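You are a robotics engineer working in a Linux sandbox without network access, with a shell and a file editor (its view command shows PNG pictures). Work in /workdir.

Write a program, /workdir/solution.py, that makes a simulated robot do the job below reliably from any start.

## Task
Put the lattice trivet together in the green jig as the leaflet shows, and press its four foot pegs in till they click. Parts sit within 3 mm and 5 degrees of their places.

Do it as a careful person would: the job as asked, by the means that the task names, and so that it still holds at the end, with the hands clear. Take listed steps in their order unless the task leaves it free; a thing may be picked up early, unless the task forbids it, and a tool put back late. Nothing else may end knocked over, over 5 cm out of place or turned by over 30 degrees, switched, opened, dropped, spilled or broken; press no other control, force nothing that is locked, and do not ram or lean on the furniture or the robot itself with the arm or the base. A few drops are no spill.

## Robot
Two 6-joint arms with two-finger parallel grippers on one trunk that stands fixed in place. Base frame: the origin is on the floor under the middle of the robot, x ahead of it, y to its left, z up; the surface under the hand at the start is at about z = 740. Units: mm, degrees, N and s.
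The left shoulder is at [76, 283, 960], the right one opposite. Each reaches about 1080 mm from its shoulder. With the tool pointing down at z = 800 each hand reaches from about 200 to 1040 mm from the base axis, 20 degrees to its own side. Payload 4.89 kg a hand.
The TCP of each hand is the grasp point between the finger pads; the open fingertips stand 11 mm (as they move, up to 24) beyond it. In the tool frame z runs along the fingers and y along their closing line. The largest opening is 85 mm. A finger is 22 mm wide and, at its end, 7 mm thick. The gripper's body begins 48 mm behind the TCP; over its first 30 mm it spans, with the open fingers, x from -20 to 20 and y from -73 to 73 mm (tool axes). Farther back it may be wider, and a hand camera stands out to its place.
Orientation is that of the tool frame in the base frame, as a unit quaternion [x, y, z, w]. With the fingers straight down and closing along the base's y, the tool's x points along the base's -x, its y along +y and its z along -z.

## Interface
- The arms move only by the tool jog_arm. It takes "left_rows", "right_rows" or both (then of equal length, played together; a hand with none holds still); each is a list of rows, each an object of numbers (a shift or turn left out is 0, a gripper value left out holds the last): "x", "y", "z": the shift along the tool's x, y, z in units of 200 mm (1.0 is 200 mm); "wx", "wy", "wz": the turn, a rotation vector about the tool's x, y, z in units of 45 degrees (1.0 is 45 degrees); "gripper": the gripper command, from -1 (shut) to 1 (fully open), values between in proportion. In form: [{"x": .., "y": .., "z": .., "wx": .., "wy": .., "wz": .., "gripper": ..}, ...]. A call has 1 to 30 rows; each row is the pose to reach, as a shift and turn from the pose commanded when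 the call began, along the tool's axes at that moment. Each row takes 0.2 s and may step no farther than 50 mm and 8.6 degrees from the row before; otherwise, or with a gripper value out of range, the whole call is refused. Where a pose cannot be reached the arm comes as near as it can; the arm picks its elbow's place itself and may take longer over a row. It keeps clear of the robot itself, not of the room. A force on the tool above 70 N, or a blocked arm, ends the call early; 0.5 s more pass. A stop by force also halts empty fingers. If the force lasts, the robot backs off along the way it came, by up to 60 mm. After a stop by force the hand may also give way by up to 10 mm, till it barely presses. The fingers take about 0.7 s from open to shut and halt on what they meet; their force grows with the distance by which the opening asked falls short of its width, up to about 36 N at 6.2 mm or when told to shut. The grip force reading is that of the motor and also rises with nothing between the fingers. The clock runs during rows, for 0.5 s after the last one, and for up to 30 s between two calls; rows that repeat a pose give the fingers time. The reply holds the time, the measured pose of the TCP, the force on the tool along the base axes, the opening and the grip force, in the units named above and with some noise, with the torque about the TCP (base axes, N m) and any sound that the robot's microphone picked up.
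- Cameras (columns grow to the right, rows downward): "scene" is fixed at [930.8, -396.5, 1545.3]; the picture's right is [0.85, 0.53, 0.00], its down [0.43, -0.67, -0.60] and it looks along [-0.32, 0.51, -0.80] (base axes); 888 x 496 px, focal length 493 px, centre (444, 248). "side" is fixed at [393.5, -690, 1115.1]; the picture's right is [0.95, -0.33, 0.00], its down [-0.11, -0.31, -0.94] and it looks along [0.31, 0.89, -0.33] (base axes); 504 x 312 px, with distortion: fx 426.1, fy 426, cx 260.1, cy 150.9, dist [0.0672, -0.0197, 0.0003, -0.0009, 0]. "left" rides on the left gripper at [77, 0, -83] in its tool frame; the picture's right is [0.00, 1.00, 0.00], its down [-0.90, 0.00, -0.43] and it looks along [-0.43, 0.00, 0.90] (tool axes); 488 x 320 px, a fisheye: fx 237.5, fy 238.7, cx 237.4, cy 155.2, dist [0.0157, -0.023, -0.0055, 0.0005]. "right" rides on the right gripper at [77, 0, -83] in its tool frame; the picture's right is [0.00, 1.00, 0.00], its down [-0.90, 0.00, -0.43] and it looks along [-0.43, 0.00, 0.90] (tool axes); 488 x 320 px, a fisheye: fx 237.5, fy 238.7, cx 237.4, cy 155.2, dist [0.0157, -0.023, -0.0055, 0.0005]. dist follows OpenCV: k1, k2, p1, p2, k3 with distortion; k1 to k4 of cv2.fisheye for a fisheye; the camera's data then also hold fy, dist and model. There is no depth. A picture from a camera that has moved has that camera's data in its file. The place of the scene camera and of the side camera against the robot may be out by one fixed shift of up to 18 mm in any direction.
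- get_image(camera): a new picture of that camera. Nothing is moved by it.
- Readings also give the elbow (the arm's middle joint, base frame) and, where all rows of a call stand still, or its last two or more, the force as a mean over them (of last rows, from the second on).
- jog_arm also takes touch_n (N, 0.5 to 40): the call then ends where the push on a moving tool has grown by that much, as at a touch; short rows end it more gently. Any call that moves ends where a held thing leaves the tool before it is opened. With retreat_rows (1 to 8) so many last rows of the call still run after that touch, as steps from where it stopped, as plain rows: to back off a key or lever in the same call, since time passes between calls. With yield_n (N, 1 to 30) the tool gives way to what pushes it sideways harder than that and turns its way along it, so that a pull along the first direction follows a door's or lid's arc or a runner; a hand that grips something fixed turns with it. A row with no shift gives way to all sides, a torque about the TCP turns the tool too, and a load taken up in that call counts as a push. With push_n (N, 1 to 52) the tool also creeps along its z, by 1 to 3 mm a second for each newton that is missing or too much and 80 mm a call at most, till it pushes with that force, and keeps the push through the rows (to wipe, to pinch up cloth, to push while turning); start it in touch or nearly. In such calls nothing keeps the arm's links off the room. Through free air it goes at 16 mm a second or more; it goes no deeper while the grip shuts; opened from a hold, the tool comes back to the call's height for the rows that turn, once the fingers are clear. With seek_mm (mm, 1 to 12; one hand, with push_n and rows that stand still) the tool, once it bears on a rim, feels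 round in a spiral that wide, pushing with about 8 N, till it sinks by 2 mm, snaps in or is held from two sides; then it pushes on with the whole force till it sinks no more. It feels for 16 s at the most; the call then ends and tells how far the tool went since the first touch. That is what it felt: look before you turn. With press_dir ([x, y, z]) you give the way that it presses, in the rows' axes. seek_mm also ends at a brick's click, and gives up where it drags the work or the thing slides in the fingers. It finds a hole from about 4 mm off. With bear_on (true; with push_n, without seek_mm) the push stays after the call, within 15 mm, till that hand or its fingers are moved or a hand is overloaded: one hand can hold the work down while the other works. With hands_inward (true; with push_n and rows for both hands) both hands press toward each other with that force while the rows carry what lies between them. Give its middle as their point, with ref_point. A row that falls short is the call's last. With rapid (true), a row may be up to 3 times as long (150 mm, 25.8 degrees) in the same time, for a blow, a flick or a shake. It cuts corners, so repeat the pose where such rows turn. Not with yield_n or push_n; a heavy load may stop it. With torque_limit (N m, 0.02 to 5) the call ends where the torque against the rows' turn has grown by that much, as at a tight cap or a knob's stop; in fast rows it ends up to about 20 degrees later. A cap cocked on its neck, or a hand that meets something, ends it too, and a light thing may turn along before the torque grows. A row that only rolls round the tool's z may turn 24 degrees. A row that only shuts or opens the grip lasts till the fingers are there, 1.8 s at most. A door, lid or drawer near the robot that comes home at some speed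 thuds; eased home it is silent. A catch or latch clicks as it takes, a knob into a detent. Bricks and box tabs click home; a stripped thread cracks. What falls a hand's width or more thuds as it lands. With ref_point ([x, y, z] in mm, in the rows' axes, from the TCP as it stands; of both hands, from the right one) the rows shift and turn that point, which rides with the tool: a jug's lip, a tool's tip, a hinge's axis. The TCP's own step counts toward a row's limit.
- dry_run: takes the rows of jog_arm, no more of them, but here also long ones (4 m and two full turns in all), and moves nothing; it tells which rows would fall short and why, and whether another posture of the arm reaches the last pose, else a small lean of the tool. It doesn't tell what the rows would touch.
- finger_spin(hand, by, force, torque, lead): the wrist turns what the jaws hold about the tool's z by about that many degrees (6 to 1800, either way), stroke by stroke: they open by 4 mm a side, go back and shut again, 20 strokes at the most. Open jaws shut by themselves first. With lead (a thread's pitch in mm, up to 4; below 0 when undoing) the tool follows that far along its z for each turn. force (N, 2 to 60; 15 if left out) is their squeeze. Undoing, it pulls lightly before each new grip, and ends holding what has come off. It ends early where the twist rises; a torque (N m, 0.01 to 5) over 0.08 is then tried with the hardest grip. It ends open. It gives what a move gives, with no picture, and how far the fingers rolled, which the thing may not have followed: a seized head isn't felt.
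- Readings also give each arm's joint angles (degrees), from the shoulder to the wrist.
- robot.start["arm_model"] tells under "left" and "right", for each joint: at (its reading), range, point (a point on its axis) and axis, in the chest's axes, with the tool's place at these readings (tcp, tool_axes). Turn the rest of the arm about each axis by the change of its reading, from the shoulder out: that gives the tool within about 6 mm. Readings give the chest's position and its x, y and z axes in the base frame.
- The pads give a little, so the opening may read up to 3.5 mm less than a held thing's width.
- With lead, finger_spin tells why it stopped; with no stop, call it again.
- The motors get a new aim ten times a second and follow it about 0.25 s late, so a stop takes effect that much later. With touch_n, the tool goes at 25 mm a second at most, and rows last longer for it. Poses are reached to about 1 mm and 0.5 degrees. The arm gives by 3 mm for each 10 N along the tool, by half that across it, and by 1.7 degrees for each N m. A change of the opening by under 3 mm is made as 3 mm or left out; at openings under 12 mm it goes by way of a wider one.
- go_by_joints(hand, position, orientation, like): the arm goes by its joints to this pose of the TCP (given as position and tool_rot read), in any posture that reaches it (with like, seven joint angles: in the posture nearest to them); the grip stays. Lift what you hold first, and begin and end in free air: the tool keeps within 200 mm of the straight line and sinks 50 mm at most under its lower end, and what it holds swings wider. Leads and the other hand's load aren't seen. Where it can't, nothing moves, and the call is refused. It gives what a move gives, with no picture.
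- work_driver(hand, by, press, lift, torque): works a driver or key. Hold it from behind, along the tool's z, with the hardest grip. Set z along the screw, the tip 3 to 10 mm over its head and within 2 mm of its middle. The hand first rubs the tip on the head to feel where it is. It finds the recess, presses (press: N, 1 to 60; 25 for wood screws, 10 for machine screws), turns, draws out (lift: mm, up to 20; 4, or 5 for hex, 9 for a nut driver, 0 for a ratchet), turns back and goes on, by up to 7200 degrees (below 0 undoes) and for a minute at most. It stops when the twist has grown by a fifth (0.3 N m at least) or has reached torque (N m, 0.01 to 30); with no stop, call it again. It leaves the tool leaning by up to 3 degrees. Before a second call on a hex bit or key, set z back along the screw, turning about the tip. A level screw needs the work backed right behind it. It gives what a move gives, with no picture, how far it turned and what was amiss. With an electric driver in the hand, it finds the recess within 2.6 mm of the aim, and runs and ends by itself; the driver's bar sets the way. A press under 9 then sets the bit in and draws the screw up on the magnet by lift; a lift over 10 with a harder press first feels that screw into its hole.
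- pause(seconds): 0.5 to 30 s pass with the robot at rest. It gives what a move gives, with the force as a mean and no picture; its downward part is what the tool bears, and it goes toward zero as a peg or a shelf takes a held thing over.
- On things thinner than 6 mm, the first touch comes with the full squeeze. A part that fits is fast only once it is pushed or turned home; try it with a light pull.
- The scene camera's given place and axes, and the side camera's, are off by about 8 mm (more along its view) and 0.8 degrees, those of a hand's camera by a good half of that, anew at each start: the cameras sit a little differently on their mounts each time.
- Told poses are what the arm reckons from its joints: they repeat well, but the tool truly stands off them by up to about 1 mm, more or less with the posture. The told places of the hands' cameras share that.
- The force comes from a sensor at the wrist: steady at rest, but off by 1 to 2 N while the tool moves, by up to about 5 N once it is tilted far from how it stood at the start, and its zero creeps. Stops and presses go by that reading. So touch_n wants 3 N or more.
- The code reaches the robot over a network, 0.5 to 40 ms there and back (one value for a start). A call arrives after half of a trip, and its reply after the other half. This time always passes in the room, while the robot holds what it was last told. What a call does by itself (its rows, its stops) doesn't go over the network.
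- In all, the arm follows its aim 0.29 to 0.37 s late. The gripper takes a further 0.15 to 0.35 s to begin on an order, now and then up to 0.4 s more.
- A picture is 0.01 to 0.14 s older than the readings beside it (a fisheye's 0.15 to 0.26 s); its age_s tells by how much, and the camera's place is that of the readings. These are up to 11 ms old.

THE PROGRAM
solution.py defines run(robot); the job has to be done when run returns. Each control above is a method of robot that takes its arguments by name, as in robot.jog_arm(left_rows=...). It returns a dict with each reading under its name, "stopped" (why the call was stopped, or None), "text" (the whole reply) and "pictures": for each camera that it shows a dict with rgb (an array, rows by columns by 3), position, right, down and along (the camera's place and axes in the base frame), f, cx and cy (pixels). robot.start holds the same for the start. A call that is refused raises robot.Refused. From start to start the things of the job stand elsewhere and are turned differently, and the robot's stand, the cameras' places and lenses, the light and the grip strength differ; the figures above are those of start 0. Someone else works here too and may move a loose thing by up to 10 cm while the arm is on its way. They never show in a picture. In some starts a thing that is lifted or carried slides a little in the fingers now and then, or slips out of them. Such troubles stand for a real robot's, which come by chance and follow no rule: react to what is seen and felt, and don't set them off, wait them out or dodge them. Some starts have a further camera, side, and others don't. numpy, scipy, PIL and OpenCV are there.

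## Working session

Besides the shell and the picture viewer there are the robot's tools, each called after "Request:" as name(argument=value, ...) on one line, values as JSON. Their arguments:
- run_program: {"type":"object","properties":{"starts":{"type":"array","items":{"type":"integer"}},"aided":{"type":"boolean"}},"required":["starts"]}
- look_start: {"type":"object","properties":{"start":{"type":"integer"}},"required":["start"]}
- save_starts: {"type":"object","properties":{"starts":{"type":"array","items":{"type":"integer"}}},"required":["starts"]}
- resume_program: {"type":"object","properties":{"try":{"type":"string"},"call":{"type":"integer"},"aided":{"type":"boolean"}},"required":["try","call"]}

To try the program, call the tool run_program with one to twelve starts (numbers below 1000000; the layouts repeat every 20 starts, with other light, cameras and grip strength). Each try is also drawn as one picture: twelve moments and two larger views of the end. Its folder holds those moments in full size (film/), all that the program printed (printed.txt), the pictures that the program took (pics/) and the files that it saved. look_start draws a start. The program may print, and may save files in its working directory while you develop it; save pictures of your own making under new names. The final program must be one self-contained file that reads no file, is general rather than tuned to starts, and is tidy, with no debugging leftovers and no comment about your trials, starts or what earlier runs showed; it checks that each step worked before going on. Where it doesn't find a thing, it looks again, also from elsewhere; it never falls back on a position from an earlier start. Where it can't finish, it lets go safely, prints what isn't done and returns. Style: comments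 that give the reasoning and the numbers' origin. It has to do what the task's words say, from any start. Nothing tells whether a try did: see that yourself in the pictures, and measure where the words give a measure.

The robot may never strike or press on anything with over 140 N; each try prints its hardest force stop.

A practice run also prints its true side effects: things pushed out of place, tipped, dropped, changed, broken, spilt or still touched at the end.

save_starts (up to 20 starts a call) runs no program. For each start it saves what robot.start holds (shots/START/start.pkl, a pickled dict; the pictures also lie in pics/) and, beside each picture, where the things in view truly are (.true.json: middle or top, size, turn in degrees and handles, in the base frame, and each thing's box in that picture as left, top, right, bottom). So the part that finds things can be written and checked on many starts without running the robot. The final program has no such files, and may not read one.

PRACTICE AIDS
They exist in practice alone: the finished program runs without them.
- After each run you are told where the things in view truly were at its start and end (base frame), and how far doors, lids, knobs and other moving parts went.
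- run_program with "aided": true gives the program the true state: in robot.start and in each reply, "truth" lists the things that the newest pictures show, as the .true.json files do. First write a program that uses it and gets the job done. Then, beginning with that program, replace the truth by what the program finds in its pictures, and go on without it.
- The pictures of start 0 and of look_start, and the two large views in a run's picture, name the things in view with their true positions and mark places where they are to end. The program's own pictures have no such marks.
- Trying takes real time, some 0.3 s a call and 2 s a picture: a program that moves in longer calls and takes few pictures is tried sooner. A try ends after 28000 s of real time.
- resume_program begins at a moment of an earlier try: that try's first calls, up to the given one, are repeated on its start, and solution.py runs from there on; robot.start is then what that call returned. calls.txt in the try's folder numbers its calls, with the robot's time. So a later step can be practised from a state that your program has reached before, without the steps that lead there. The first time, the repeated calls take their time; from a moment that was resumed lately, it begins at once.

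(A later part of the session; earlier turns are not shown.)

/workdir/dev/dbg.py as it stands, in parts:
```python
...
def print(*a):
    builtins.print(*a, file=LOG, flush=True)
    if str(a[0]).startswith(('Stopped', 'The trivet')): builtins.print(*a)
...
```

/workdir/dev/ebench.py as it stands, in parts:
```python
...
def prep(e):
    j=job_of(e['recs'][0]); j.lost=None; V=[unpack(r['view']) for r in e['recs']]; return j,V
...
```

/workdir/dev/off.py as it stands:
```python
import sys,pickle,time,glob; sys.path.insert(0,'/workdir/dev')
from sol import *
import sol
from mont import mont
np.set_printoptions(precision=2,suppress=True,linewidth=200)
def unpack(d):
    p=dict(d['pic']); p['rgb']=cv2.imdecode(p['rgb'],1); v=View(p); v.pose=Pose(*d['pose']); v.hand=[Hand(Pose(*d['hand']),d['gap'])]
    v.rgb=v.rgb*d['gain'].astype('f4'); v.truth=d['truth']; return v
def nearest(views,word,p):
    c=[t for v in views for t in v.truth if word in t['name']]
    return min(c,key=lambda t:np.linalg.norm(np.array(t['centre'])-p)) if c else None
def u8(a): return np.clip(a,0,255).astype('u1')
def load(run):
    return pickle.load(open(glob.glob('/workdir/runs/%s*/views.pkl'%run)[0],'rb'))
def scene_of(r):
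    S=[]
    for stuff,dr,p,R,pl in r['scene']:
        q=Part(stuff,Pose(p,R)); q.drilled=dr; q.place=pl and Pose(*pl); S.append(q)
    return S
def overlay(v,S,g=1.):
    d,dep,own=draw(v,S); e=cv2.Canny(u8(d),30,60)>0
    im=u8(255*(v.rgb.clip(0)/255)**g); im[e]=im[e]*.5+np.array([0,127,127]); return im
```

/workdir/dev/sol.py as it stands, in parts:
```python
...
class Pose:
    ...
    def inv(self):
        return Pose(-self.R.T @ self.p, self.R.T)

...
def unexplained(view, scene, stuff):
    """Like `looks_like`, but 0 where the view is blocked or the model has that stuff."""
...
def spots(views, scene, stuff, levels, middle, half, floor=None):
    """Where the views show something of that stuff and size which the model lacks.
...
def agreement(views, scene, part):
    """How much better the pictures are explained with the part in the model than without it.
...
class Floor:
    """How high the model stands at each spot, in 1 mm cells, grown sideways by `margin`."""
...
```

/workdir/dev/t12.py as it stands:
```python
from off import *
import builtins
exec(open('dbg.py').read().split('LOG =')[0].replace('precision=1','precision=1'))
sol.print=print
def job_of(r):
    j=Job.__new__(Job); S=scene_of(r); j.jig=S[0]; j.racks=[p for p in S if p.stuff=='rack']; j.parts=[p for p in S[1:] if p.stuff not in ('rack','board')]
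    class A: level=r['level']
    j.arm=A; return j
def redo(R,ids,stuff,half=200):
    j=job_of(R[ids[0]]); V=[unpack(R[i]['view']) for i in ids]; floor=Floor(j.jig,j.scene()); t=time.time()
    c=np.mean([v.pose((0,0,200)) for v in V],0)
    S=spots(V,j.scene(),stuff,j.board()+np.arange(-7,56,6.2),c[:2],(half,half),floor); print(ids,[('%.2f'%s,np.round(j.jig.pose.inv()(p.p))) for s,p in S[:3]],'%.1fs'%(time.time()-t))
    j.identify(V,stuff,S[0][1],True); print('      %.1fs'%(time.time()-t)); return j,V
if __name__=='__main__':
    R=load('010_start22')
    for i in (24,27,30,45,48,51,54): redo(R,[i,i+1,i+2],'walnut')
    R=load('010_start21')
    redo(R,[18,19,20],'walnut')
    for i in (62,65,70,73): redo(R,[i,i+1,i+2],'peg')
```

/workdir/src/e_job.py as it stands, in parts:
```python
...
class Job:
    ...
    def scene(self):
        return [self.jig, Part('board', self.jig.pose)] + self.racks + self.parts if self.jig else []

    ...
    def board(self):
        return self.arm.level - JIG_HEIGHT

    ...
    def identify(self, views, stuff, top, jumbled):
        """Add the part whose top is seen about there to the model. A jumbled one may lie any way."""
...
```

```bash
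cd /workdir; sed -n 331,660p src/e_job.py; cat dev/sab.py; cat dev/build.sh
```

```text
        board = self.jig.pose(grid((-250, -70, 130), (-330, -110, 110, 330), [0]))
        later = (top.p for point, view in self.sweep(board, near) for top in candidates([view], point, 250))
        for point in itertools.chain([np.r_[near[:2], self.arm.level]], later):
            views = self.views_of(point, 130)
            for top in candidates(views, point, 200):
                if stuff == 'peg' or np.linalg.norm(top.p[:2] - point[:2]) > 50:
                    closer = self.views_of(top.p, 70 if stuff == 'peg' else 130)
                    for top in candidates(closer, top.p, 40)[:1]:
                        self.identify(closer, stuff, top, jumbled=True)
                else:
                    self.identify(views, stuff, top, jumbled=True)
                if self.missing(stuff) < lacking:
                    return
        raise GiveUp(f'a {stuff} part was not found')

    # ---- handling a part

    def pick(self, part, place):
        """Look at the part from just short of the grasp, and take it."""
        for _ in range(3):
            plan = self.planner(part).grasp(self.nearest_first(part.pose.p, self.jig.pose(place.p)), place)
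            if plan is None:
                self.drag(part)
                raise Trouble(f'the {part.name} lay where no hand could take it')
            arm, grasp, opening = plan
            self.use(arm)
            self.travel((part.pose @ grasp).backed(35), gap=opening)
            # One view says little of height and tilt, so only the place and heading are fitted.
            views, before = [self.look()], part.pose
            support = fit(views, self.scene(), part, (6, 6, 0, 0, 0, 3), (10, 4, 2), axes=np.eye(3))
            shown, drawn = agreement(views, self.scene(), part)
            print('    pick', '%.0f/%.0f' % (shown, drawn), arm.side, angles_of((part.pose @ grasp).R), grasp.p, opening, 'moved', (before.inv() @ part.pose).vector(), '%.2f' % support, self.say(part, views))  #DBG
            if shown <= (0.15 if support < 0.4 else -0.1) * drawn:
                part.pose = before
                raise Trouble(f'the {part.name} is not where it was')
            if np.linalg.norm(part.pose.p - before.p) < 6:
                break
        askew, drilled = tilt_of(part.pose) > 2, part.drilled
        self.judge_holes(views, part, 0.3 if askew else 2)
        if part.drilled != drilled:
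            raise Trouble(f'seen from close by, that one is a {part.name}')
        arm.take(part, part.pose @ grasp)
        if askew:                           # the jaws may have turned it another way than reckoned
            arm.go(arm.aim.raised(25), step=8, settle=2)
            self.check_load(self.look(), in_doubt=True)

    def carry(self, goal):
        """Lift the load straight up, then take it along a low route at 75 mm/s."""
        arm = self.arm
        path = self.planner(arm.load).route(arm, goal)
        if path is None:
            raise Trouble(f'there is no way to carry the {arm.load.name}')
        rows = path[:1]
        for pose, following in zip(path, path[1:]):
            step = (rows[-1].inv() @ following).vector()
            if np.linalg.norm(step[:3]) > 15 or np.linalg.norm(step[3:]) > 6:
                rows.append(pose)
        print('    route', [np.round(self.jig.pose.inv()(p(arm.held.p))) for p in path[::15]])  #DBG
        arm.go(*rows, path[-1], goal, step=15, settle=2)

    def check_load(self, view, in_doubt):
        """Measure how the part sits in the fingers.

        The grasp tells its depth and swing better than one picture does. So they are
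        fitted only in doubt, and changed only where that explains the picture clearly better.
        """
        arm, part = self.arm, self.arm.load
        scene, peg = self.scene(), part.stuff == 'peg'
        grasped, reaches = arm.pose @ arm.held, (4, 2) if peg else (8, 4, 2)
        axes = arm.pose.R @ arm.plumb       # y across the jaws, z upright when the part was taken
        best = 0.25, grasped                # with less support than that, the picture says nothing

        def consider(shifts, sigma, margin):
            nonlocal best
            guesses = [(1 - 0.004 * np.abs(v).sum(), Pose(grasped.p + axes @ v[:3], turn(*axes @ v[3:]) @ grasped.R))
                       for v in shifts]
            support = fit_best([view], scene, part, guesses, sigma, reaches, axes=axes)
            print('      load', len(shifts), (part.pose.p - grasped.p) @ axes, turn_of(part.pose.R @ grasped.R.T) @ axes, '%.2f' % support, self.say(part, [view]), 'gap', arm.gap)  #DBG
            if support > best[0] + margin:
                best = support, part.pose

        consider(np.zeros((1, 6)), (3, 1, 0, 0.3, 0, 0.5), 0)
        # A peg is dark in the hand's shadow, so little of its outline may show even where all is well.
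        if in_doubt or best[0] < 0.4 and not peg:
            consider(np.zeros((1, 6)), (3, 1, 2, 0.5, 5, 0.5), 0.06)
            if best[0] < 0.4:
                rolls = [0] if peg else (0, -25, 25)
                consider(grid((0, -6, 6), [0], (0, -5), rolls, (0, -8, 8, -20, 20), [0]),
                         (4, 1, 3, 10 * (not peg), 6, 1), 0.1)
        part.pose = best[1]
        if part.pose is grasped and not peg:
            raise Trouble(f'the {part.name} does not sit in the fingers as it should')
        arm.held = arm.pose.inv() @ part.pose

    def mates(self, part, place):
        """The seated slats that this part has to fit."""
        if part.stuff == 'peg':
            return [mate for mate in self.seated('maple') if mate.place.p[1] == place.p[1]]
        return self.seated('walnut') if part.stuff == 'maple' else []

    def sight(self, place, in_doubt=False):
        """The tool pose that seats the held part, by a picture of both it and its place."""
        arm, part, view = self.arm, self.arm.load, self.look()
        self.check_jig([view])
        self.check_load(view, in_doubt)
        self.check_seated([view])
        # What is seated has 0.5 mm of play, so aim midway between where the mates really are.
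        shifts = []
        for mate in self.mates(part, place):
            fit([view], self.scene(), mate, (0.5, 0.5, 0.1, 0.1, 0.1, 0.2), (3, 2))
            shifts.append((self.jig.pose.inv() @ mate.pose @ mate.place.inv())(place.p) - place.p)
        if shifts:
            place = Pose(place.p + (np.max(shifts, 0) + np.min(shifts, 0)) * (0.5, 0.5, 0), place.R)
        tool = self.planner(part).way_in(arm, arm.held, place, allowed=GUIDED[part.stuff])
        if tool is None:
            raise Trouble(f'the {part.name} has slid too far in the fingers')
        return tool

    def seat(self, place):
        """Lower the held part into its place. Where it stops on a rim, feel round, then look again."""
        arm, part = self.arm, self.arm.load
        entry = ENTRY[part.stuff]
        home = CATCH * (part.stuff == 'peg') + 1.5
        tool = self.sight(place)
        # The same picture would err the same way, so later tries step 1 mm to each side.
        for attempt, offset in enumerate(((0, 0), (0, 0), (1, 0), (-1, 0), (0, 1), (0, -1))):
            arm.go(tool.raised(entry + 6), step=5, settle=2)
            tool = self.sight(place, in_doubt=attempt > 0)
            tool = Pose(tool.p + (*offset, 0), tool.R)
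            arm.go(tool.raised(entry + 4), step=3)
            arm.feel(tool.raised(-3), 6)
            t1 = arm.pose.p[2] - tool.p[2]  #DBG
            for force, wiggle in ((6, 0), (5, 2.5), (5, 2.5)):
                arm.bear(force, wiggle)
                left = arm.pose.p[2] - tool.p[2]
                print('    touch', attempt, wiggle, '%.1f %.1f' % (t1, left), (arm.pose.p - tool.p)[:2], arm.heard)  #DBG
                if left < home:
                    return
            # It is in, too, if the hand has landed first. And a part may have slid 3 mm down the
            # fingers: if it stops that high once more, the press will tell.
            landing = -self.planner(part).hand_clearance(tool, arm.gap)
            if left < landing + 1.5 or attempt and left < home + 2.5:
                return
            if left > entry + 1:            # it bears on the rim, which tells how low it hangs
                arm.held = arm.pose.inv() @ (arm.pose @ arm.held).raised(entry - left)
                tool = tool.raised(left - entry)
            arm.go(arm.aim.raised(tool.p[2] + entry + 6 - arm.aim.p[2]), step=5, settle=0)
        for mate in self.mates(part, place):    # the fault may be theirs: check them anew
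            mate.place = None
        raise Trouble(f'the {part.name} does not go in')

    def hand_over(self):
        """Pass the held slat to the other hand, where that turns it nearer to upright."""
        giver, taker, part = self.arm, self.arm.partner, self.arm.load
        poses = self.planner(part).handover(giver, giver.held)
        if poses is None:
            return
        self.carry(poses[0])
        part.pose = giver.pose @ giver.held
        print('    hand over', giver.side, angles_of(poses[0].R), np.round(poses[0].p), np.round(poses[1].p))  #DBG
        try:
            taker.go(poses[1].backed(60), gap=HEIGHT + AIR)
            taker.take(part, poses[1])
            giver.load, self.arm = None, taker
        finally:
            self.arm.partner.release(HEIGHT + AIR, back=60)
            self.arm.partner.park()

    def put_down(self):
        """Lay the held part on the board, to take it anew."""
        arm, part = self.arm, self.arm.load
        part.pose = arm.pose @ arm.held
        tool = self.planner(part).rest(arm, arm.held)
        if tool is None:
            tool = arm.aim                  # lower it where it is
        else:
            self.carry(tool.raised(CLEARANCE))
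        print('    put down', angles_of(tool.R), np.round(self.jig.pose.inv()(tool(arm.held.p))))  #DBG
        arm.feel(tool.raised(-60), 4, step=2.5)
        arm.release(width_of(part, arm.held) + AIR)

    def fingertips_at(self, point, heading):
        """The tool pose that sets the shut fingertips on a point, their long side along `heading`."""
        arm = self.arm
        yaw = min(heading + np.array([-180, 0, 180]), key=lambda yaw: abs(yaw - angles_of(arm.aim.R)[0] / 2))
        for lean in (0, 10, 20):
            tips = hand_points(0) @ attitude(yaw, lean).T
            tool = Pose(point - tips[tips[:, 2] < tips[:, 2].min() + 1].mean(0), attitude(yaw, lean))
            if arm.reaches(tool):
                break
        return tool

    def drag(self, part):
        """Draw a part that is hemmed in toward free space, with the shut fingertips on its top."""
        shift = self.planner(part).way_out()
        print('    drag', shift)  #DBG
        if shift is None:
            return
        self.use(self.nearest_first(part.pose.p)[0])
        tool = self.fingertips_at(part.pose.p, np.degrees(np.arctan2(shift[1], shift[0])))
        self.travel(tool.raised(35), gap=0)
        self.arm.feel(tool, 4, step=4)
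        self.arm.go(Pose(self.arm.aim.p + shift, tool.R), step=4, push_n=4, press_dir=(-tool.R[2]).tolist())
        part.pose = Pose(part.pose.p + shift, part.pose.R)

    def press(self, point, heading, force, wiggle=0):
        """Press on a point with the shut fingertips. Gives how far above it they stop."""
        arm, tool = self.arm, self.fingertips_at(point, heading)
        high = max(arm.aim.p[2] - tool.p[2], 20)
        arm.go(arm.aim.raised(tool.p[2] + high - arm.aim.p[2]), tool.raised(high), tool.raised(ENTRY['peg']), gap=0, step=25, settle=1)
        touched = arm.feel(tool.raised(-4), 6, step=4)
        if touched and arm.pose.p[2] - tool.p[2] < 13:      # what stands higher isn't started
            arm.bear(force, wiggle)
        left = arm.pose.p[2] - tool.p[2] + 0.7              # the shut fingertips give that much
        print('    press %.1f' % left, arm.gap, arm.reply[arm.side + '_contact_force'], arm.reply['stopped'])  #DBG
        arm.go(tool.raised(20), step=10, settle=0)
        return left

    def press_slat(self, pose):
        """Press a slat down on both sides of its middle. Gives how far it stands proud."""
        for force, wiggle in ((8, 0), (8, 2.5), (20, 0)):
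            proud = max((self.press(pose((x, 0, HEIGHT / 2)), pose.yaw(), force, wiggle) for x in both(PITCH)), key=abs)
            if not SEATED < proud < 12:
                break
        return proud

    def press_peg(self, peg, place):
        """Press a peg till it clicks, which takes 15 to 20 N. Gives how far it stands proud."""
        arm, top = self.arm, (self.jig.pose @ place)((0, 0, HEAD_HEIGHT / 2))
        for force, wiggle in ((28, 0), (20, 2), (40, 0)):
            proud = self.press(top, 0, force, wiggle)
            if arm.clicked or not -SEATED < proud < 13:
                break
        if arm.clicked or abs(proud) > SEATED:
            return proud
        # No click was heard, yet it feels home: a picture has to say so too.
        arm.go(arm.aim, gap=RELEASED + 20, settle=2)
        views = [self.look()]
        self.check_jig(views)
        pose = self.jig.pose @ place
        guesses = [(1, pose.raised(dz)) for dz in (0, 4, 8)]
        support = fit_best(views, self.scene(), peg, guesses, (0.5, 0.5, 2, 1, 1, 0), (4, 2))
        print('    peg after', peg.pose.p - pose.p, '%.2f' % support, self.say(peg, views))  #DBG
        return max(proud, peg.pose.p[2] - pose.p[2])

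    def is_started(self, part, place):
        """Whether a part lies so well on its place that a press may bring it home."""
        off = (self.jig.pose @ place).inv() @ part.pose
        if part.stuff == 'peg':
            return np.hypot(*off((0, 0, -STEM_LENGTH))[:2]) < 4 and tilt_of(off) < 15 and off.p[2] < 14
        return np.hypot(*off.p[:2]) < 2.5 and abs(wrap(off.yaw(), 180)) < 1.5 and tilt_of(off) < 8 and off.p[2] < 4

    def bring(self, part, place):
        """Take a loose part and put it into its place."""
        self.pick(part, place)
        tool = self.planner(part).way_in(self.arm, self.arm.held, place)
        if tool is None:
            raise Trouble(f'the {part.name} has to be laid down and taken anew')
        self.carry(tool.raised(ENTRY[part.stuff] + CLEARANCE))
        self.seat(place)
        self.arm.release()

    def install(self, stuff, drilled, place):
        """One step of the leaflet, with the nearest part of that kind, or one that lies on others."""
        goal = self.jig.pose(place.p)
        part = self.in_work = min((part for part in self.loose(stuff) if part.drilled == drilled),
                                  key=lambda part: np.linalg.norm(part.pose.p - goal) - 30 * part.pose.p[2])
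        print('==', part.name, place.p[:2], 'time', self.arm.reply['time'])  #DBG
        for arm in self.arms:
            arm.clicked = False
        self.only_pressed = not self.only_pressed and self.is_started(part, place)
        if self.only_pressed:
            self.use(self.nearest_first(goal)[0])
        else:
            self.bring(part, place)
        proud = self.press_peg(part, place) if stuff == 'peg' else self.press_slat(self.jig.pose @ place)
        if abs(proud) > SEATED:
            raise Trouble(f'the {part.name} is {proud:.0f} mm off its seat')
        part.place, part.pose = place, self.jig.pose @ place
        part.holes_seen = np.inf if drilled else -np.inf
        self.in_work, self.only_pressed = None, False

    def start_over(self):
        """After a failed step: empty the hand, and forget where the part lies, to look for it anew."""
        self.free_hand()
        self.parts.remove(self.in_work)
        self.lost, self.in_work = self.in_work, None
        self.check_jig(self.views_of(self.jig.pose.p, 130, sides=[0]))

    def free_hand(self):
        for step in (self.hand_over, self.put_down):
            try:
                if self.arm.load:
                    step()
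            except Trouble as trouble:
                print(trouble)
        arm = self.arm
        if arm.load or STEM < arm.gap < RELEASED - 3:
            arm.release()
        arm.go(arm.aim.backed(30), step=10, settle=0)

    def withdraw(self):
        """Lay down whatever is held, and take both hands clear."""
        for step in [self.free_hand] * bool(self.arm) + [arm.park for arm in self.arms]:
            try:
                step()
            except Trouble as trouble:
                print(trouble)


def run(robot):
    job = Job(robot)
    try:
        job.run()
    except (GiveUp, Trouble) as reason:
        print(f'Stopped: {reason}')
    finally:
        job.withdraw()
    for stuff, drilled, place in job.to_do():
        print(f'Not done: the {name_of(stuff, drilled)} at {place.p[:2].tolist()} in the jig')
    if not job.to_do():
        print('The trivet is together and its four pegs are home.')


# ---- sabotage: drop things mid-carry
SAB = dict(rng=None, on=False, n=0, P={'walnut': 0.3, 'maple': 0.4, 'peg': 0.3}, MAX=6, TUMBLE=0.5)
_carry = Job.carry
def carry(self, goal):
    if SAB['rng'] is None: SAB['rng'] = np.random.default_rng(int(np.asarray(self.robot.start['pictures']['left']['rgb'], np.int64).sum()))
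    SAB['on'] = SAB['n'] < SAB['MAX'] and SAB['rng'].random() < SAB['P'][self.arm.load.stuff]
    try: _carry(self, goal)
    finally: SAB['on'] = False
Job.carry = carry
_play = Arm.play
def play(self, poses, gap=None, touching=False, **options):
    if not SAB['on']: return _play(self, poses, gap, touching, **options)
    SAB['on'] = False; SAB['n'] += 1
    k = int(SAB['rng'].integers(2, max(len(poses) - 1, 3))); load = self.load
    _play(self, poses[:k])
    if load.stuff != 'peg' and SAB['rng'].random() < SAB['TUMBLE'] and self.aim.R[2, 2] < -0.9:
        slat = self.pose @ self.held; ang = SAB['rng'].uniform(35, 55)
        opts = [(slat.turned(x=s * ang) @ self.held.inv()).raised(12) for s in (1, -1)]
        goal = min(opts, key=lambda t: np.linalg.norm(t.backed(300).p[:2] - (300, 0)))
        if self.reaches(goal): self.go(self.aim.raised(12), goal, step=15); print('    tumble')
        _play(self, [self.aim], gap=self.gap + 14, touching=True); self.gripped = 0
        self.load.pose = self.pose @ self.held; self.load = None
        self.go(self.aim.backed(40), step=20); print('    SABOTAGE', load.name, k, len(poses))
        raise Trouble('tumbled')
    _play(self, (poses[k:] + poses[-1:] * 3)[:3], gap=self.gap + 6, touching=True)
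    print('    SABOTAGE', load.name, k, len(poses))
    _play(self, [self.aim], gap=0, touching=True)
    if self.load:
        self.load.pose = self.pose @ self.held; self.load = None
        raise Trouble('sabotage kept hold')
Arm.play = play
#!/bin/bash
# build.sh            -> final solution.py
# build.sh FILE...    -> with #DBG lines and the given harness files appended
cd /workdir
if [ $# -eq 0 ]; then cat src/[a-z]_*.py | grep -v '#DBG$' > solution.py; else cat src/[a-z]_*.py "$@" > solution.py; fi
cat src/[a-z]_*.py > dev/sol.py
python3 -m py_compile solution.py && wc -l solution.py
```

```bash
cd /workdir/dev; cat ibench.py; cat ebench.py; cat dbg.py; ls /tmp/episodes.pkl; cat ed.py; cat log.sh
```

```text
from ebench import *
TOP={o['name']:o for t in 'ab' for o in pickle.load(open('/tmp/spots_%s.pkl'%t,'rb'))}
def ident(e):
    o=TOP[e['name']]
    if o['top'] is None or o['far']>60 or (e['stuff']=='peg' and 0): return None
    j,V=prep(e); n=len(j.parts); got={}
    fb=sol.fit_best
    def spy(views,scene,part,*a,**k):
        s=fb(views,scene,part,*a,**k); got.update(s=s,part=part); return s
    sol.fit_best=spy; t0=time.time()
    j.identify(V,e['stuff'],Pose(o['top'][:3],turn(*o['top'][3:])),True); sol.fit_best=fb
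    p=got['part']; t=e['truth']; me=p.pose.p-(p.pose.R[:,2]*8.5 if p.stuff=='peg' else 0); sh,dr=agreement(V,j.scene(),p)
    return dict(name=e['name'],stuff=p.stuff,ok=len(j.parts)>n,s=got['s'],ag=sh/max(dr,1),err=me-t['centre'],tilt=tilt_of(p.pose),tt=t.get('tilt',0),t=time.time()-t0,at=o['at'],pose=p.pose.vector())
def show(out):
    bad=0
    for o in out:
        if not o['ok'] or np.linalg.norm(o['err'])>3.5 or abs(o['tilt']-o['tt'])>7:
            bad+=1; print(o['name'],o['stuff'],'ok' if o['ok'] else 'REJECTED','s %.2f ag %.2f'%(o['s'],o['ag']),o['at'],'err',o['err'],'tilt %.0f true %d'%(o['tilt'],o['tt']))
    print(bad,'of',len(out),'mean time %.1f'%np.mean([o['t'] for o in out]))
if __name__=='__main__':
    cv2.setNumThreads(1)
    sel=[e for e in E if e['stuff'] in sys.argv[2:] or e['name'] in sys.argv[2:]]
    with mp.Pool(2) as P: out=[o for o in P.map(ident,sel,1) if o]
    pickle.dump(out,open('/tmp/ident_%s.pkl'%sys.argv[1],'wb')); show(out)
from t12 import *
sol.print=lambda *a:None
import multiprocessing as mp
E=pickle.load(open('/tmp/episodes.pkl','rb'))
def prep(e):
    j=job_of(e['recs'][0]); j.lost=None; V=[unpack(r['view']) for r in e['recs']]; return j,V
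def spot(e):
    j,V=prep(e); floor=Floor(j.jig,j.scene()); c=np.mean([v.pose((0,0,215)) for v in V],0); t=e['truth']
    S=spots(V,j.scene(),e['stuff'],j.board()+np.arange(-7,56,6.2),c[:2],(200,200),floor)
    def ok(p):
        d=p.inv()(t['centre'])
        return np.hypot(*d[:2])<16 if e['stuff']=='peg' else abs(d[0])<40 and abs(d[1])<14 and abs(wrap(p.yaw()-t['yaw'],180))<12
    k=[i for i,(s,p) in enumerate(S) if ok(p)]
    return dict(name=e['name'],stuff=e['stuff'],rank=k[0] if k else 9,true=S[k[0]][0] if k else 0,false=max([s for s,p in S if not ok(p)]+[0]),top=S[k[0]][1].vector() if k else None,
                at=np.round(j.jig.pose.inv()(t['centre'])),tilt=t.get('tilt'),fat=[np.round(j.jig.pose.inv()(p.p)) for s,p in S if not ok(p)][:1],far=np.linalg.norm(c[:2]-t['centre'][:2]))
if __name__=='__main__':
    cv2.setNumThreads(1)
    sel=[e for e in E if e['stuff'] in sys.argv[2:]]
    with mp.Pool(2) as P: out=P.map(spot,sel,1)
    pickle.dump(out,open('/tmp/spots_%s.pkl'%sys.argv[1],'wb'))
    for o in out:
        if o['rank']>0 or o['true']<.36: print(o['name'],o['stuff'],'rank',o['rank'],'true %.2f false %.2f'%(o['true'],o['false']),o['at'],'tilt',o['tilt'],o['fat'],'far %.0f'%o['far'])
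    for s in sys.argv[2:]: print(s,'true',np.percentile([o['true'] for o in out if o['stuff']==s],[5,25,50]),'false',np.percentile([o['false'] for o in out if o['stuff']==s],[50,75,95]))


import pickle, builtins
np.set_printoptions(precision=1, suppress=True, linewidth=200)
def pack(v):
    p = dict(v.picture); p['rgb'] = cv2.imencode('.png', np.asarray(p['rgb'], np.uint8))[1]
    return dict(pic=p, pose=(v.pose.p, v.pose.R), hand=(v.hand[0].pose.p, v.hand[0].pose.R), gap=v.gap, truth=v.truth, gain=v.rgb.mean((0, 1)) / np.asarray(v.picture['rgb']).mean((0, 1)))
def say(self, part, views):
    c = [t for v in views for t in (v.truth or []) if part.stuff in t['name']]
    me = part.pose.p - (part.pose.R[:, 2] * 8.5 if part.stuff == 'peg' else 0)
    out = '@%s tilt %.0f' % (np.round(self.jig.pose.inv()(me)), tilt_of(part.pose))
    if c:
        t = min(c, key=lambda t: np.linalg.norm(t['centre'] - me))
        out += ' err %s tt %s' % (me - t['centre'], t.get('tilt'))
    return out
Job.say = say
LOG = open('log.txt', 'w'); VIEWS = []
def print(*a):
    builtins.print(*a, file=LOG, flush=True)
    if str(a[0]).startswith(('Stopped', 'The trivet')): builtins.print(*a)
_look = Job.look
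def look(self):
    v = _look(self); a = self.arm
    VIEWS.append(dict(view=pack(v), side=a.side, level=getattr(a, 'level', None), load=self.parts.index(a.load) if a.load else None, held=a.load and (a.held.p, a.held.R),
                      scene=[(p.stuff, p.drilled, p.pose.p, p.pose.R, p.place and (p.place.p, p.place.R)) for p in self.scene()]))
    print('        [view %d]' % (len(VIEWS) - 1))
    return v
Job.look = look
_run = run
def run(robot):
    try: _run(robot)
    finally: pickle.dump(VIEWS, open('views.pkl', 'wb'))
/tmp/episodes.pkl
def sub(f, *pairs):
    f='/workdir/src/'+f; s=open(f).read()
    for a,b in zip(pairs[::2],pairs[1::2]):
        if isinstance(a,tuple):
            assert s.count(a[0])==1,(f,a,s.count(a[0])); i=s.index(a[0]); j=s.index(a[1],i) if a[1] else len(s); s=s[:i]+b+s[j:]
        else:
            assert s.count(a)==1,(f,a,s.count(a)); s=s.replace(a,b)
    open(f,'w').write(s)
#!/bin/bash
# log.sh RUN_START from-pattern
sed -n "/$2/,\$p" /workdir/runs/$1*/log.txt | cut -c1-${W:-190} | awk '/\[view/{v=$2; next} {print v, $0}' | sed 's/array//g; s/  */ /g; s/\[ /[/g'
```

```bash
cd /workdir/dev; cat > fbench.py <<'EOF'
from ebench import *
def false(e):
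    j,V=prep(e); floor=Floor(j.jig,j.scene()); c=np.mean([v.pose((0,0,215)) for v in V],0); t=e['truth']
    S=spots(V,j.scene(),e['stuff'],j.board()+np.arange(-7,56,6.2),c[:2],(200,200),floor)
    out=[]
    for s,p in S[:3]:
        if s<(0.36 if e['stuff']=='peg' else 0.22) or np.linalg.norm(p.p[:2]-t['centre'][:2])<(20 if e['stuff']=='peg' else 45): continue
        j,V=prep(e); got={}; fb=sol.fit_best
        def spy(views,scene,part,*a,**k):
            r=fb(views,scene,part,*a,**k); got.update(s=r,part=part); return r
        sol.fit_best=spy; j.identify(V,e['stuff'],p,True); sol.fit_best=fb
        q=got['part']; sh,dr=agreement(V,j.scene(),q)
        out.append('%s %s spot %.2f at %s -> s %.2f ag %.2f dist %.0f'%(e['name'],e['stuff'],s,np.round(j.jig.pose.inv()(p.p)),got['s'],sh/max(dr,1),np.linalg.norm(q.pose.p-t['centre'])))
    return out
if __name__=='__main__':
    cv2.setNumThreads(1)
    sel=[e for e in E if e['stuff'] in sys.argv[1:]]
    with mp.Pool(2) as P:
        for o in P.imap(false,sel,1):
            for l in o: print(l,flush=True)
EOF
OMP_NUM_THREADS=1 timeout 560 python3 fbench.py maple walnut
```

```text
010_start22:24 walnut spot 0.23 at [ 94. 245.   4.] -> s 0.97 ag -0.16 dist 163
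010_start22:45 walnut spot 0.23 at [ 78. 248.  17.] -> s 0.99 ag -0.00 dist 234
011_start45:41 maple spot 0.28 at [ 123. -391.  -13.] -> s 0.32 ag 0.27 dist 162
011_start51:49 maple spot 0.28 at [  36. -121.   17.] -> s 0.14 ag 0.10 dist 200
011_start51:49 maple spot 0.25 at [-12. -69.  42.] -> s 0.15 ag -0.21 dist 143
012_start64:34 maple spot 0.29 at [  92. -128.    5.] -> s 0.37 ag 0.17 dist 201
012_start64:34 maple spot 0.26 at [ 170. -166.   24.] -> s 0.18 ag 0.08 dist 255
012_start65:36 maple spot 0.42 at [  98. -287.   29.] -> s 0.48 ag 0.06 dist 118
012_start65:36 maple spot 0.33 at [ 122. -353.    4.] -> s 0.35 ag 0.30 dist 180
012_start65:47 maple spot 0.51 at [  42. -333.   29.] -> s 0.28 ag 0.12 dist 151
012_start65:47 maple spot 0.32 at [  30. -355.    4.] -> s 0.49 ag 0.22 dist 185
013_start72:47 maple spot 0.36 at [ -28. -567.   41.] -> s 0.28 ag 0.14 dist 286
013_start72:52 maple spot 0.35 at [ -31. -566.   40.] -> s 0.28 ag 0.13 dist 289
013_start72:57 maple spot 0.34 at [ -27. -567.   40.] -> s 0.20 ag 0.15 dist 294
013_start72:57 maple spot 0.30 at [  -3. -567.   40.] -> s 0.38 ag 0.12 dist 273
013_start72:91 maple spot 0.28 at [ 112. -458.  -15.] -> s 0.13 ag 0.25 dist 220
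013_start72:97 maple spot 0.30 at [  56. -492.   41.] -> s 0.17 ag 0.26 dist 131
013_start72:97 maple spot 0.27 at [  77. -554.  -15.] -> s 0.11 ag 0.23 dist 192
013_start72:102 maple spot 0.27 at [-252.  -12.   17.] -> s 0.13 ag 0.28 dist 168
013_start72:102 maple spot 0.25 at [-276.  -18.   -1.] -> s 0.22 ag 0.27 dist 182
013_start73:43 maple spot 0.39 at [ -28. -140.    5.] -> s 0.18 ag 0.16 dist 171
013_start73:43 maple spot 0.27 at [  -4. -172.    5.] -> s 0.20 ag 0.12 dist 195
013_start73:56 maple spot 0.46 at [ -30. -138.    5.] -> s 0.16 ag 0.12 dist 171
013_start73:56 maple spot 0.29 at [ -40. -164.   24.] -> s 0.19 ag 0.08 dist 202
013_start73:73 maple spot 0.24 at [   8. -131.   42.] -> s 0.18 ag 0.01 dist 209
013_start74:53 maple spot 0.41 at [  97. -379.   16.] -> s 0.09 ag 0.22 dist 195
013_start74:53 maple spot 0.34 at [  89. -355.   34.] -> s 0.11 ag 0.18 dist 164
013_start74:64 maple spot 0.35 at [  51. -421.    5.] -> s 0.12 ag 0.21 dist 208
013_start74:64 maple spot 0.31 at [  43. -389.   30.] -> s 0.07 ag 0.15 dist 176
013_start74:69 maple spot 0.42 at [  46. -416.    6.] -> s 0.13 ag 0.21 dist 164
013_start74:69 maple spot 0.38 at [  41. -386.   24.] -> s 0.08 ag 0.16 dist 135
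013_start75:46 maple spot 0.31 at [  99. -337.    4.] -> s 0.21 ag 0.15 dist 155
013_start75:46 maple spot 0.30 at [ 117. -355.    4.] -> s 0.74 ag 0.36 dist 195
013_start75:54 maple spot 0.24 at [  38. -223.   11.] -> s 0.72 ag 0.26 dist 213
013_start75:62 maple spot 0.36 at [  88. -375.   11.] -> s 0.11 ag 0.09 dist 155
013_start75:62 maple spot 0.33 at [  88. -437.  -14.] -> s 0.07 ag 0.28 dist 213
013_start76:53 maple spot 0.37 at [  67. -351.    4.] -> s 0.40 ag 0.20 dist 197
013_start76:53 maple spot 0.32 at [  93. -329.   35.] -> s 0.38 ag 0.13 dist 178
013_start76:65 maple spot 0.23 at [  83. -262.   42.] -> s 0.11 ag 0.14 dist 165
013_start76:81 maple spot 0.47 at [  84. -367.    5.] -> s 0.37 ag 0.25 dist 114
013_start76:81 maple spot 0.46 at [  90. -343.   36.] -> s 0.26 ag 0.18 dist 97
013_start78:156 maple spot 0.47 at [  -7. -405.   42.] -> s 0.08 ag 0.22 dist 181
013_start78:156 maple spot 0.35 at [  99. -277.   29.] -> s 0.50 ag 0.02 dist 106
013_start78:167 maple spot 0.36 at [  43. -379.   42.] -> s 0.10 ag 0.18 dist 186
013_start78:167 maple spot 0.35 at [ 115. -303.   30.] -> s 0.17 ag 0.04 dist 113
013_start78:175 maple spot 0.29 at [  71. -363.   43.] -> s 0.25 ag 0.10 dist 167
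013_start78:185 maple spot 0.46 at [  57. -285.   23.] -> s 0.17 ag 0.05 dist 102
013_start78:185 maple spot 0.40 at [  26. -366.   42.] -> s 0.34 ag 0.11 dist 206
013_start78:191 maple spot 0.42 at [  58. -293.   24.] -> s 0.20 ag 0.07 dist 117
013_start78:191 maple spot 0.40 at [  32. -335.   43.] -> s 0.17 ag 0.19 dist 164
013_start78:209 maple spot 0.27 at [  27. -537.   43.] -> s 0.08 ag 0.26 dist 188
013_start79:31 maple spot 0.52 at [  95. -248.   30.] -> s 0.66 ag 0.05 dist 120
013_start79:31 maple spot 0.41 at [  44. -424.   11.] -> s 0.16 ag 0.19 dist 188
013_start81:40 maple spot 0.24 at [  11. -288.   41.] -> s 0.38 ag 0.08 dist 164
013_start81:70 maple spot 0.35 at [  86. -363.    4.] -> s 0.30 ag 0.08 dist 130
013_start82:25 walnut spot 0.65 at [-96. 349.   5.] -> s 0.88 ag 0.24 dist 103
013_start83:36 maple spot 0.47 at [  70. -355.    4.] -> s 0.56 ag 0.32 dist 201
013_start83:36 maple spot 0.41 at [  94. -333.    4.] -> s 0.20 ag 0.24 dist 158
013_start83:41 maple spot 0.40 at [  73. -356.    4.] -> s 0.37 ag 0.26 dist 176
013_start83:41 maple spot 0.36 at [  99. -336.    4.] -> s 0.21 ag 0.21 dist 148
013_start83:47 maple spot 0.33 at [  14. -250.   42.] -> s 0.15 ag 0.07 dist 183
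013_start83:47 maple spot 0.29 at [  48. -216.   30.] -> s 0.41 ag -0.00 dist 174
013_start83:203 maple spot 0.34 at [ 121. -355.    6.] -> s 0.51 ag 0.33 dist 184
013_start83:203 maple spot 0.27 at [  83. -417.   18.] -> s 0.15 ag 0.23 dist 198
013_start83:208 maple spot 0.42 at [  91. -349.    5.] -> s 0.38 ag 0.36 dist 197
013_start83:208 maple spot 0.32 at [ 107. -325.    5.] -> s 0.18 ag 0.23 dist 164
013_start83:213 maple spot 0.48 at [  27. -308.   23.] -> s 0.29 ag 0.20 dist 180
013_start83:213 maple spot 0.38 at [  47. -262.   30.] -> s 0.47 ag 0.02 dist 147
016_start112:84 maple spot 0.26 at [-38. 104.  42.] -> s 0.40 ag -0.17 dist 69
016_start112:84 maple spot 0.24 at [ 55. -98.  30.] -> s 0.16 ag 0.05 dist 262
016_start112:135 maple spot 0.32 at [  88. -357.    5.] -> s 0.27 ag 0.16 dist 204
016_start112:135 maple spot 0.23 at [  72. -393.  -14.] -> s 0.20 ag 0.20 dist 202
016_start112:140 maple spot 0.30 at [ 121. -352.    4.] -> s 0.20 ag 0.16 dist 217
016_start114:73 maple spot 0.45 at [  86. -307.   42.] -> s 0.44 ag 0.23 dist 189
016_start114:73 maple spot 0.33 at [  98. -329.   29.] -> s 0.38 ag 0.23 dist 208
016_start115:61 maple spot 0.37 at [  96. -299.   29.] -> s 0.51 ag -0.09 dist 123
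016_start115:61 maple spot 0.23 at [  38. -367.    4.] -> s 0.32 ag 0.09 dist 111
016_start116:60 maple spot 0.54 at [  -9. -341.   11.] -> s 0.54 ag 0.35 dist 192
016_start116:60 maple spot 0.38 at [ -37. -314.   42.] -> s 0.23 ag 0.13 dist 189
016_start118:70 maple spot 0.24 at [ 126. -317.   23.] -> s 0.17 ag 0.05 dist 193
```

```bash
cd /workdir/dev; cat show.py; cat t12.py | head -60; cat episodes.py
```

```text
from off import *
# show.py run:view ...
ims=[]
for a in sys.argv[1:]:
    run,i=a.split(':'); v=unpack(load(run)[int(i)]['view']); im=u8(255*(v.rgb.clip(0,255)/255)**.8).copy()
    cv2.putText(im,a,(5,15),0,.5,(0,255,255),1); ims.append(im)
while len(ims)%3: ims.append(ims[0]*0)
cv2.imwrite('/tmp/a.png',np.vstack([np.hstack(ims[k:k+3]) for k in range(0,len(ims),3)])[...,::-1])
from off import *
import builtins
exec(open('dbg.py').read().split('LOG =')[0].replace('precision=1','precision=1'))
sol.print=print
def job_of(r):
    j=Job.__new__(Job); S=scene_of(r); j.jig=S[0]; j.racks=[p for p in S if p.stuff=='rack']; j.parts=[p for p in S[1:] if p.stuff not in ('rack','board')]
    class A: level=r['level']
    j.arm=A; return j
def redo(R,ids,stuff,half=200):
    j=job_of(R[ids[0]]); V=[unpack(R[i]['view']) for i in ids]; floor=Floor(j.jig,j.scene()); t=time.time()
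    c=np.mean([v.pose((0,0,200)) for v in V],0)
    S=spots(V,j.scene(),stuff,j.board()+np.arange(-7,56,6.2),c[:2],(half,half),floor); print(ids,[('%.2f'%s,np.round(j.jig.pose.inv()(p.p))) for s,p in S[:3]],'%.1fs'%(time.time()-t))
    j.identify(V,stuff,S[0][1],True); print('      %.1fs'%(time.time()-t)); return j,V
if __name__=='__main__':
    R=load('010_start22')
    for i in (24,27,30,45,48,51,54): redo(R,[i,i+1,i+2],'walnut')
    R=load('010_start21')
    redo(R,[18,19,20],'walnut')
    for i in (62,65,70,73): redo(R,[i,i+1,i+2],'peg')
from off import *
import re,os
E=[]
for d in sorted(glob.glob('/workdir/runs/01[0-9]_start*')+glob.glob('/workdir/runs/02[0-9]_start*')):
    if not os.path.exists(d+'/views.pkl') or not os.path.exists(d+'/log.txt'): continue
    R=pickle.load(open(d+'/views.pkl','rb')); ids=[]; fresh=False; seen=[]
    for line in open(d+'/log.txt'):
        m=re.search(r'\[view (\d+)\]',line)
        if m: ids.append(int(m.group(1))); continue
        if 'trying again' in line: fresh=True; ids=[]
        elif line.startswith('      jig'): ids=[]
        elif line.startswith('    spots') and fresh and ids:
            fresh=False; r=R[ids[0]]
            if not r['view']['truth']: continue
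            S=scene_of(r); cnt={s:sum(p.stuff==s for p in S) for s in ENTRY}; stuff=[s for s in ENTRY if cnt[s]<4]
            if len(stuff)!=1 or cnt[stuff[0]]!=3: continue
            stuff=stuff[0]; T={tuple(np.round(t['centre'])):t for i in ids for t in R[i]['view']['truth'] if stuff in t['name'] and ('slat' in t['name'] or 'peg' in t['name'])}
            mine=[p.pose.p-(p.pose.R[:,2]*8.5 if stuff=='peg' else 0) for p in S if p.stuff==stuff]
            T=[t for t in T.values() if min(np.linalg.norm(m-t['centre']) for m in mine)>6]
            if not T: continue
            t=max(T,key=lambda t:min(np.linalg.norm(m-t['centre']) for m in mine))
            if any(np.linalg.norm(np.subtract(t['centre'],c))<3 and abs(t.get('tilt',0)-k)<8 for c,k in seen): continue
            seen.append((t['centre'],t.get('tilt',0)))
            E.append(dict(name=os.path.basename(d)+':%d'%ids[0],stuff=stuff,truth=t,recs=[R[i] for i in ids]))
pickle.dump(E,open('/tmp/episodes.pkl','wb')); print(len(E),{s:sum(e['stuff']==s for e in E) for s in ENTRY}); print(E[0]['truth'])
```

```bash
cd /workdir/dev; cat > fshow.py <<'EOF'
from ebench import *
ims=[]
for name in sys.argv[1:]:
    e=[e for e in E if e['name']==name][0]; j,V=prep(e); row=[]
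    print(name,[(p.stuff,np.round(j.jig.pose.inv()(p.pose.p))) for p in j.parts if p.stuff==e['stuff']])
    for v in V[:2]:
        m=unexplained(v,j.scene(),e['stuff']); row+=[u8(v.rgb.clip(0,255)), u8(np.dstack([(m+1)*127]*3))]
    ims.append(np.hstack(row))
cv2.imwrite('/tmp/a.png',np.vstack(ims)[...,::-1])
EOF
OMP_NUM_THREADS=1 python3 fshow.py 013_start83:36 016_start116:60 013_start75:46
```

```text
013_start83:36 [('maple', array([-0., 23.,  5.])), ('maple', array([ -64., -245.,   -3.])), ('maple', array([  48., -245.,   -3.]))]
016_start116:60 [('maple', array([ -62., -245.,   -3.])), ('maple', array([  50., -244.,   -3.])), ('maple', array([ 106., -244.,   -3.]))]
013_start75:46 [('maple', array([-0., 23.,  5.])), ('maple', array([  49., -245.,   -3.])), ('maple', array([ -63., -246.,   -3.]))]
```

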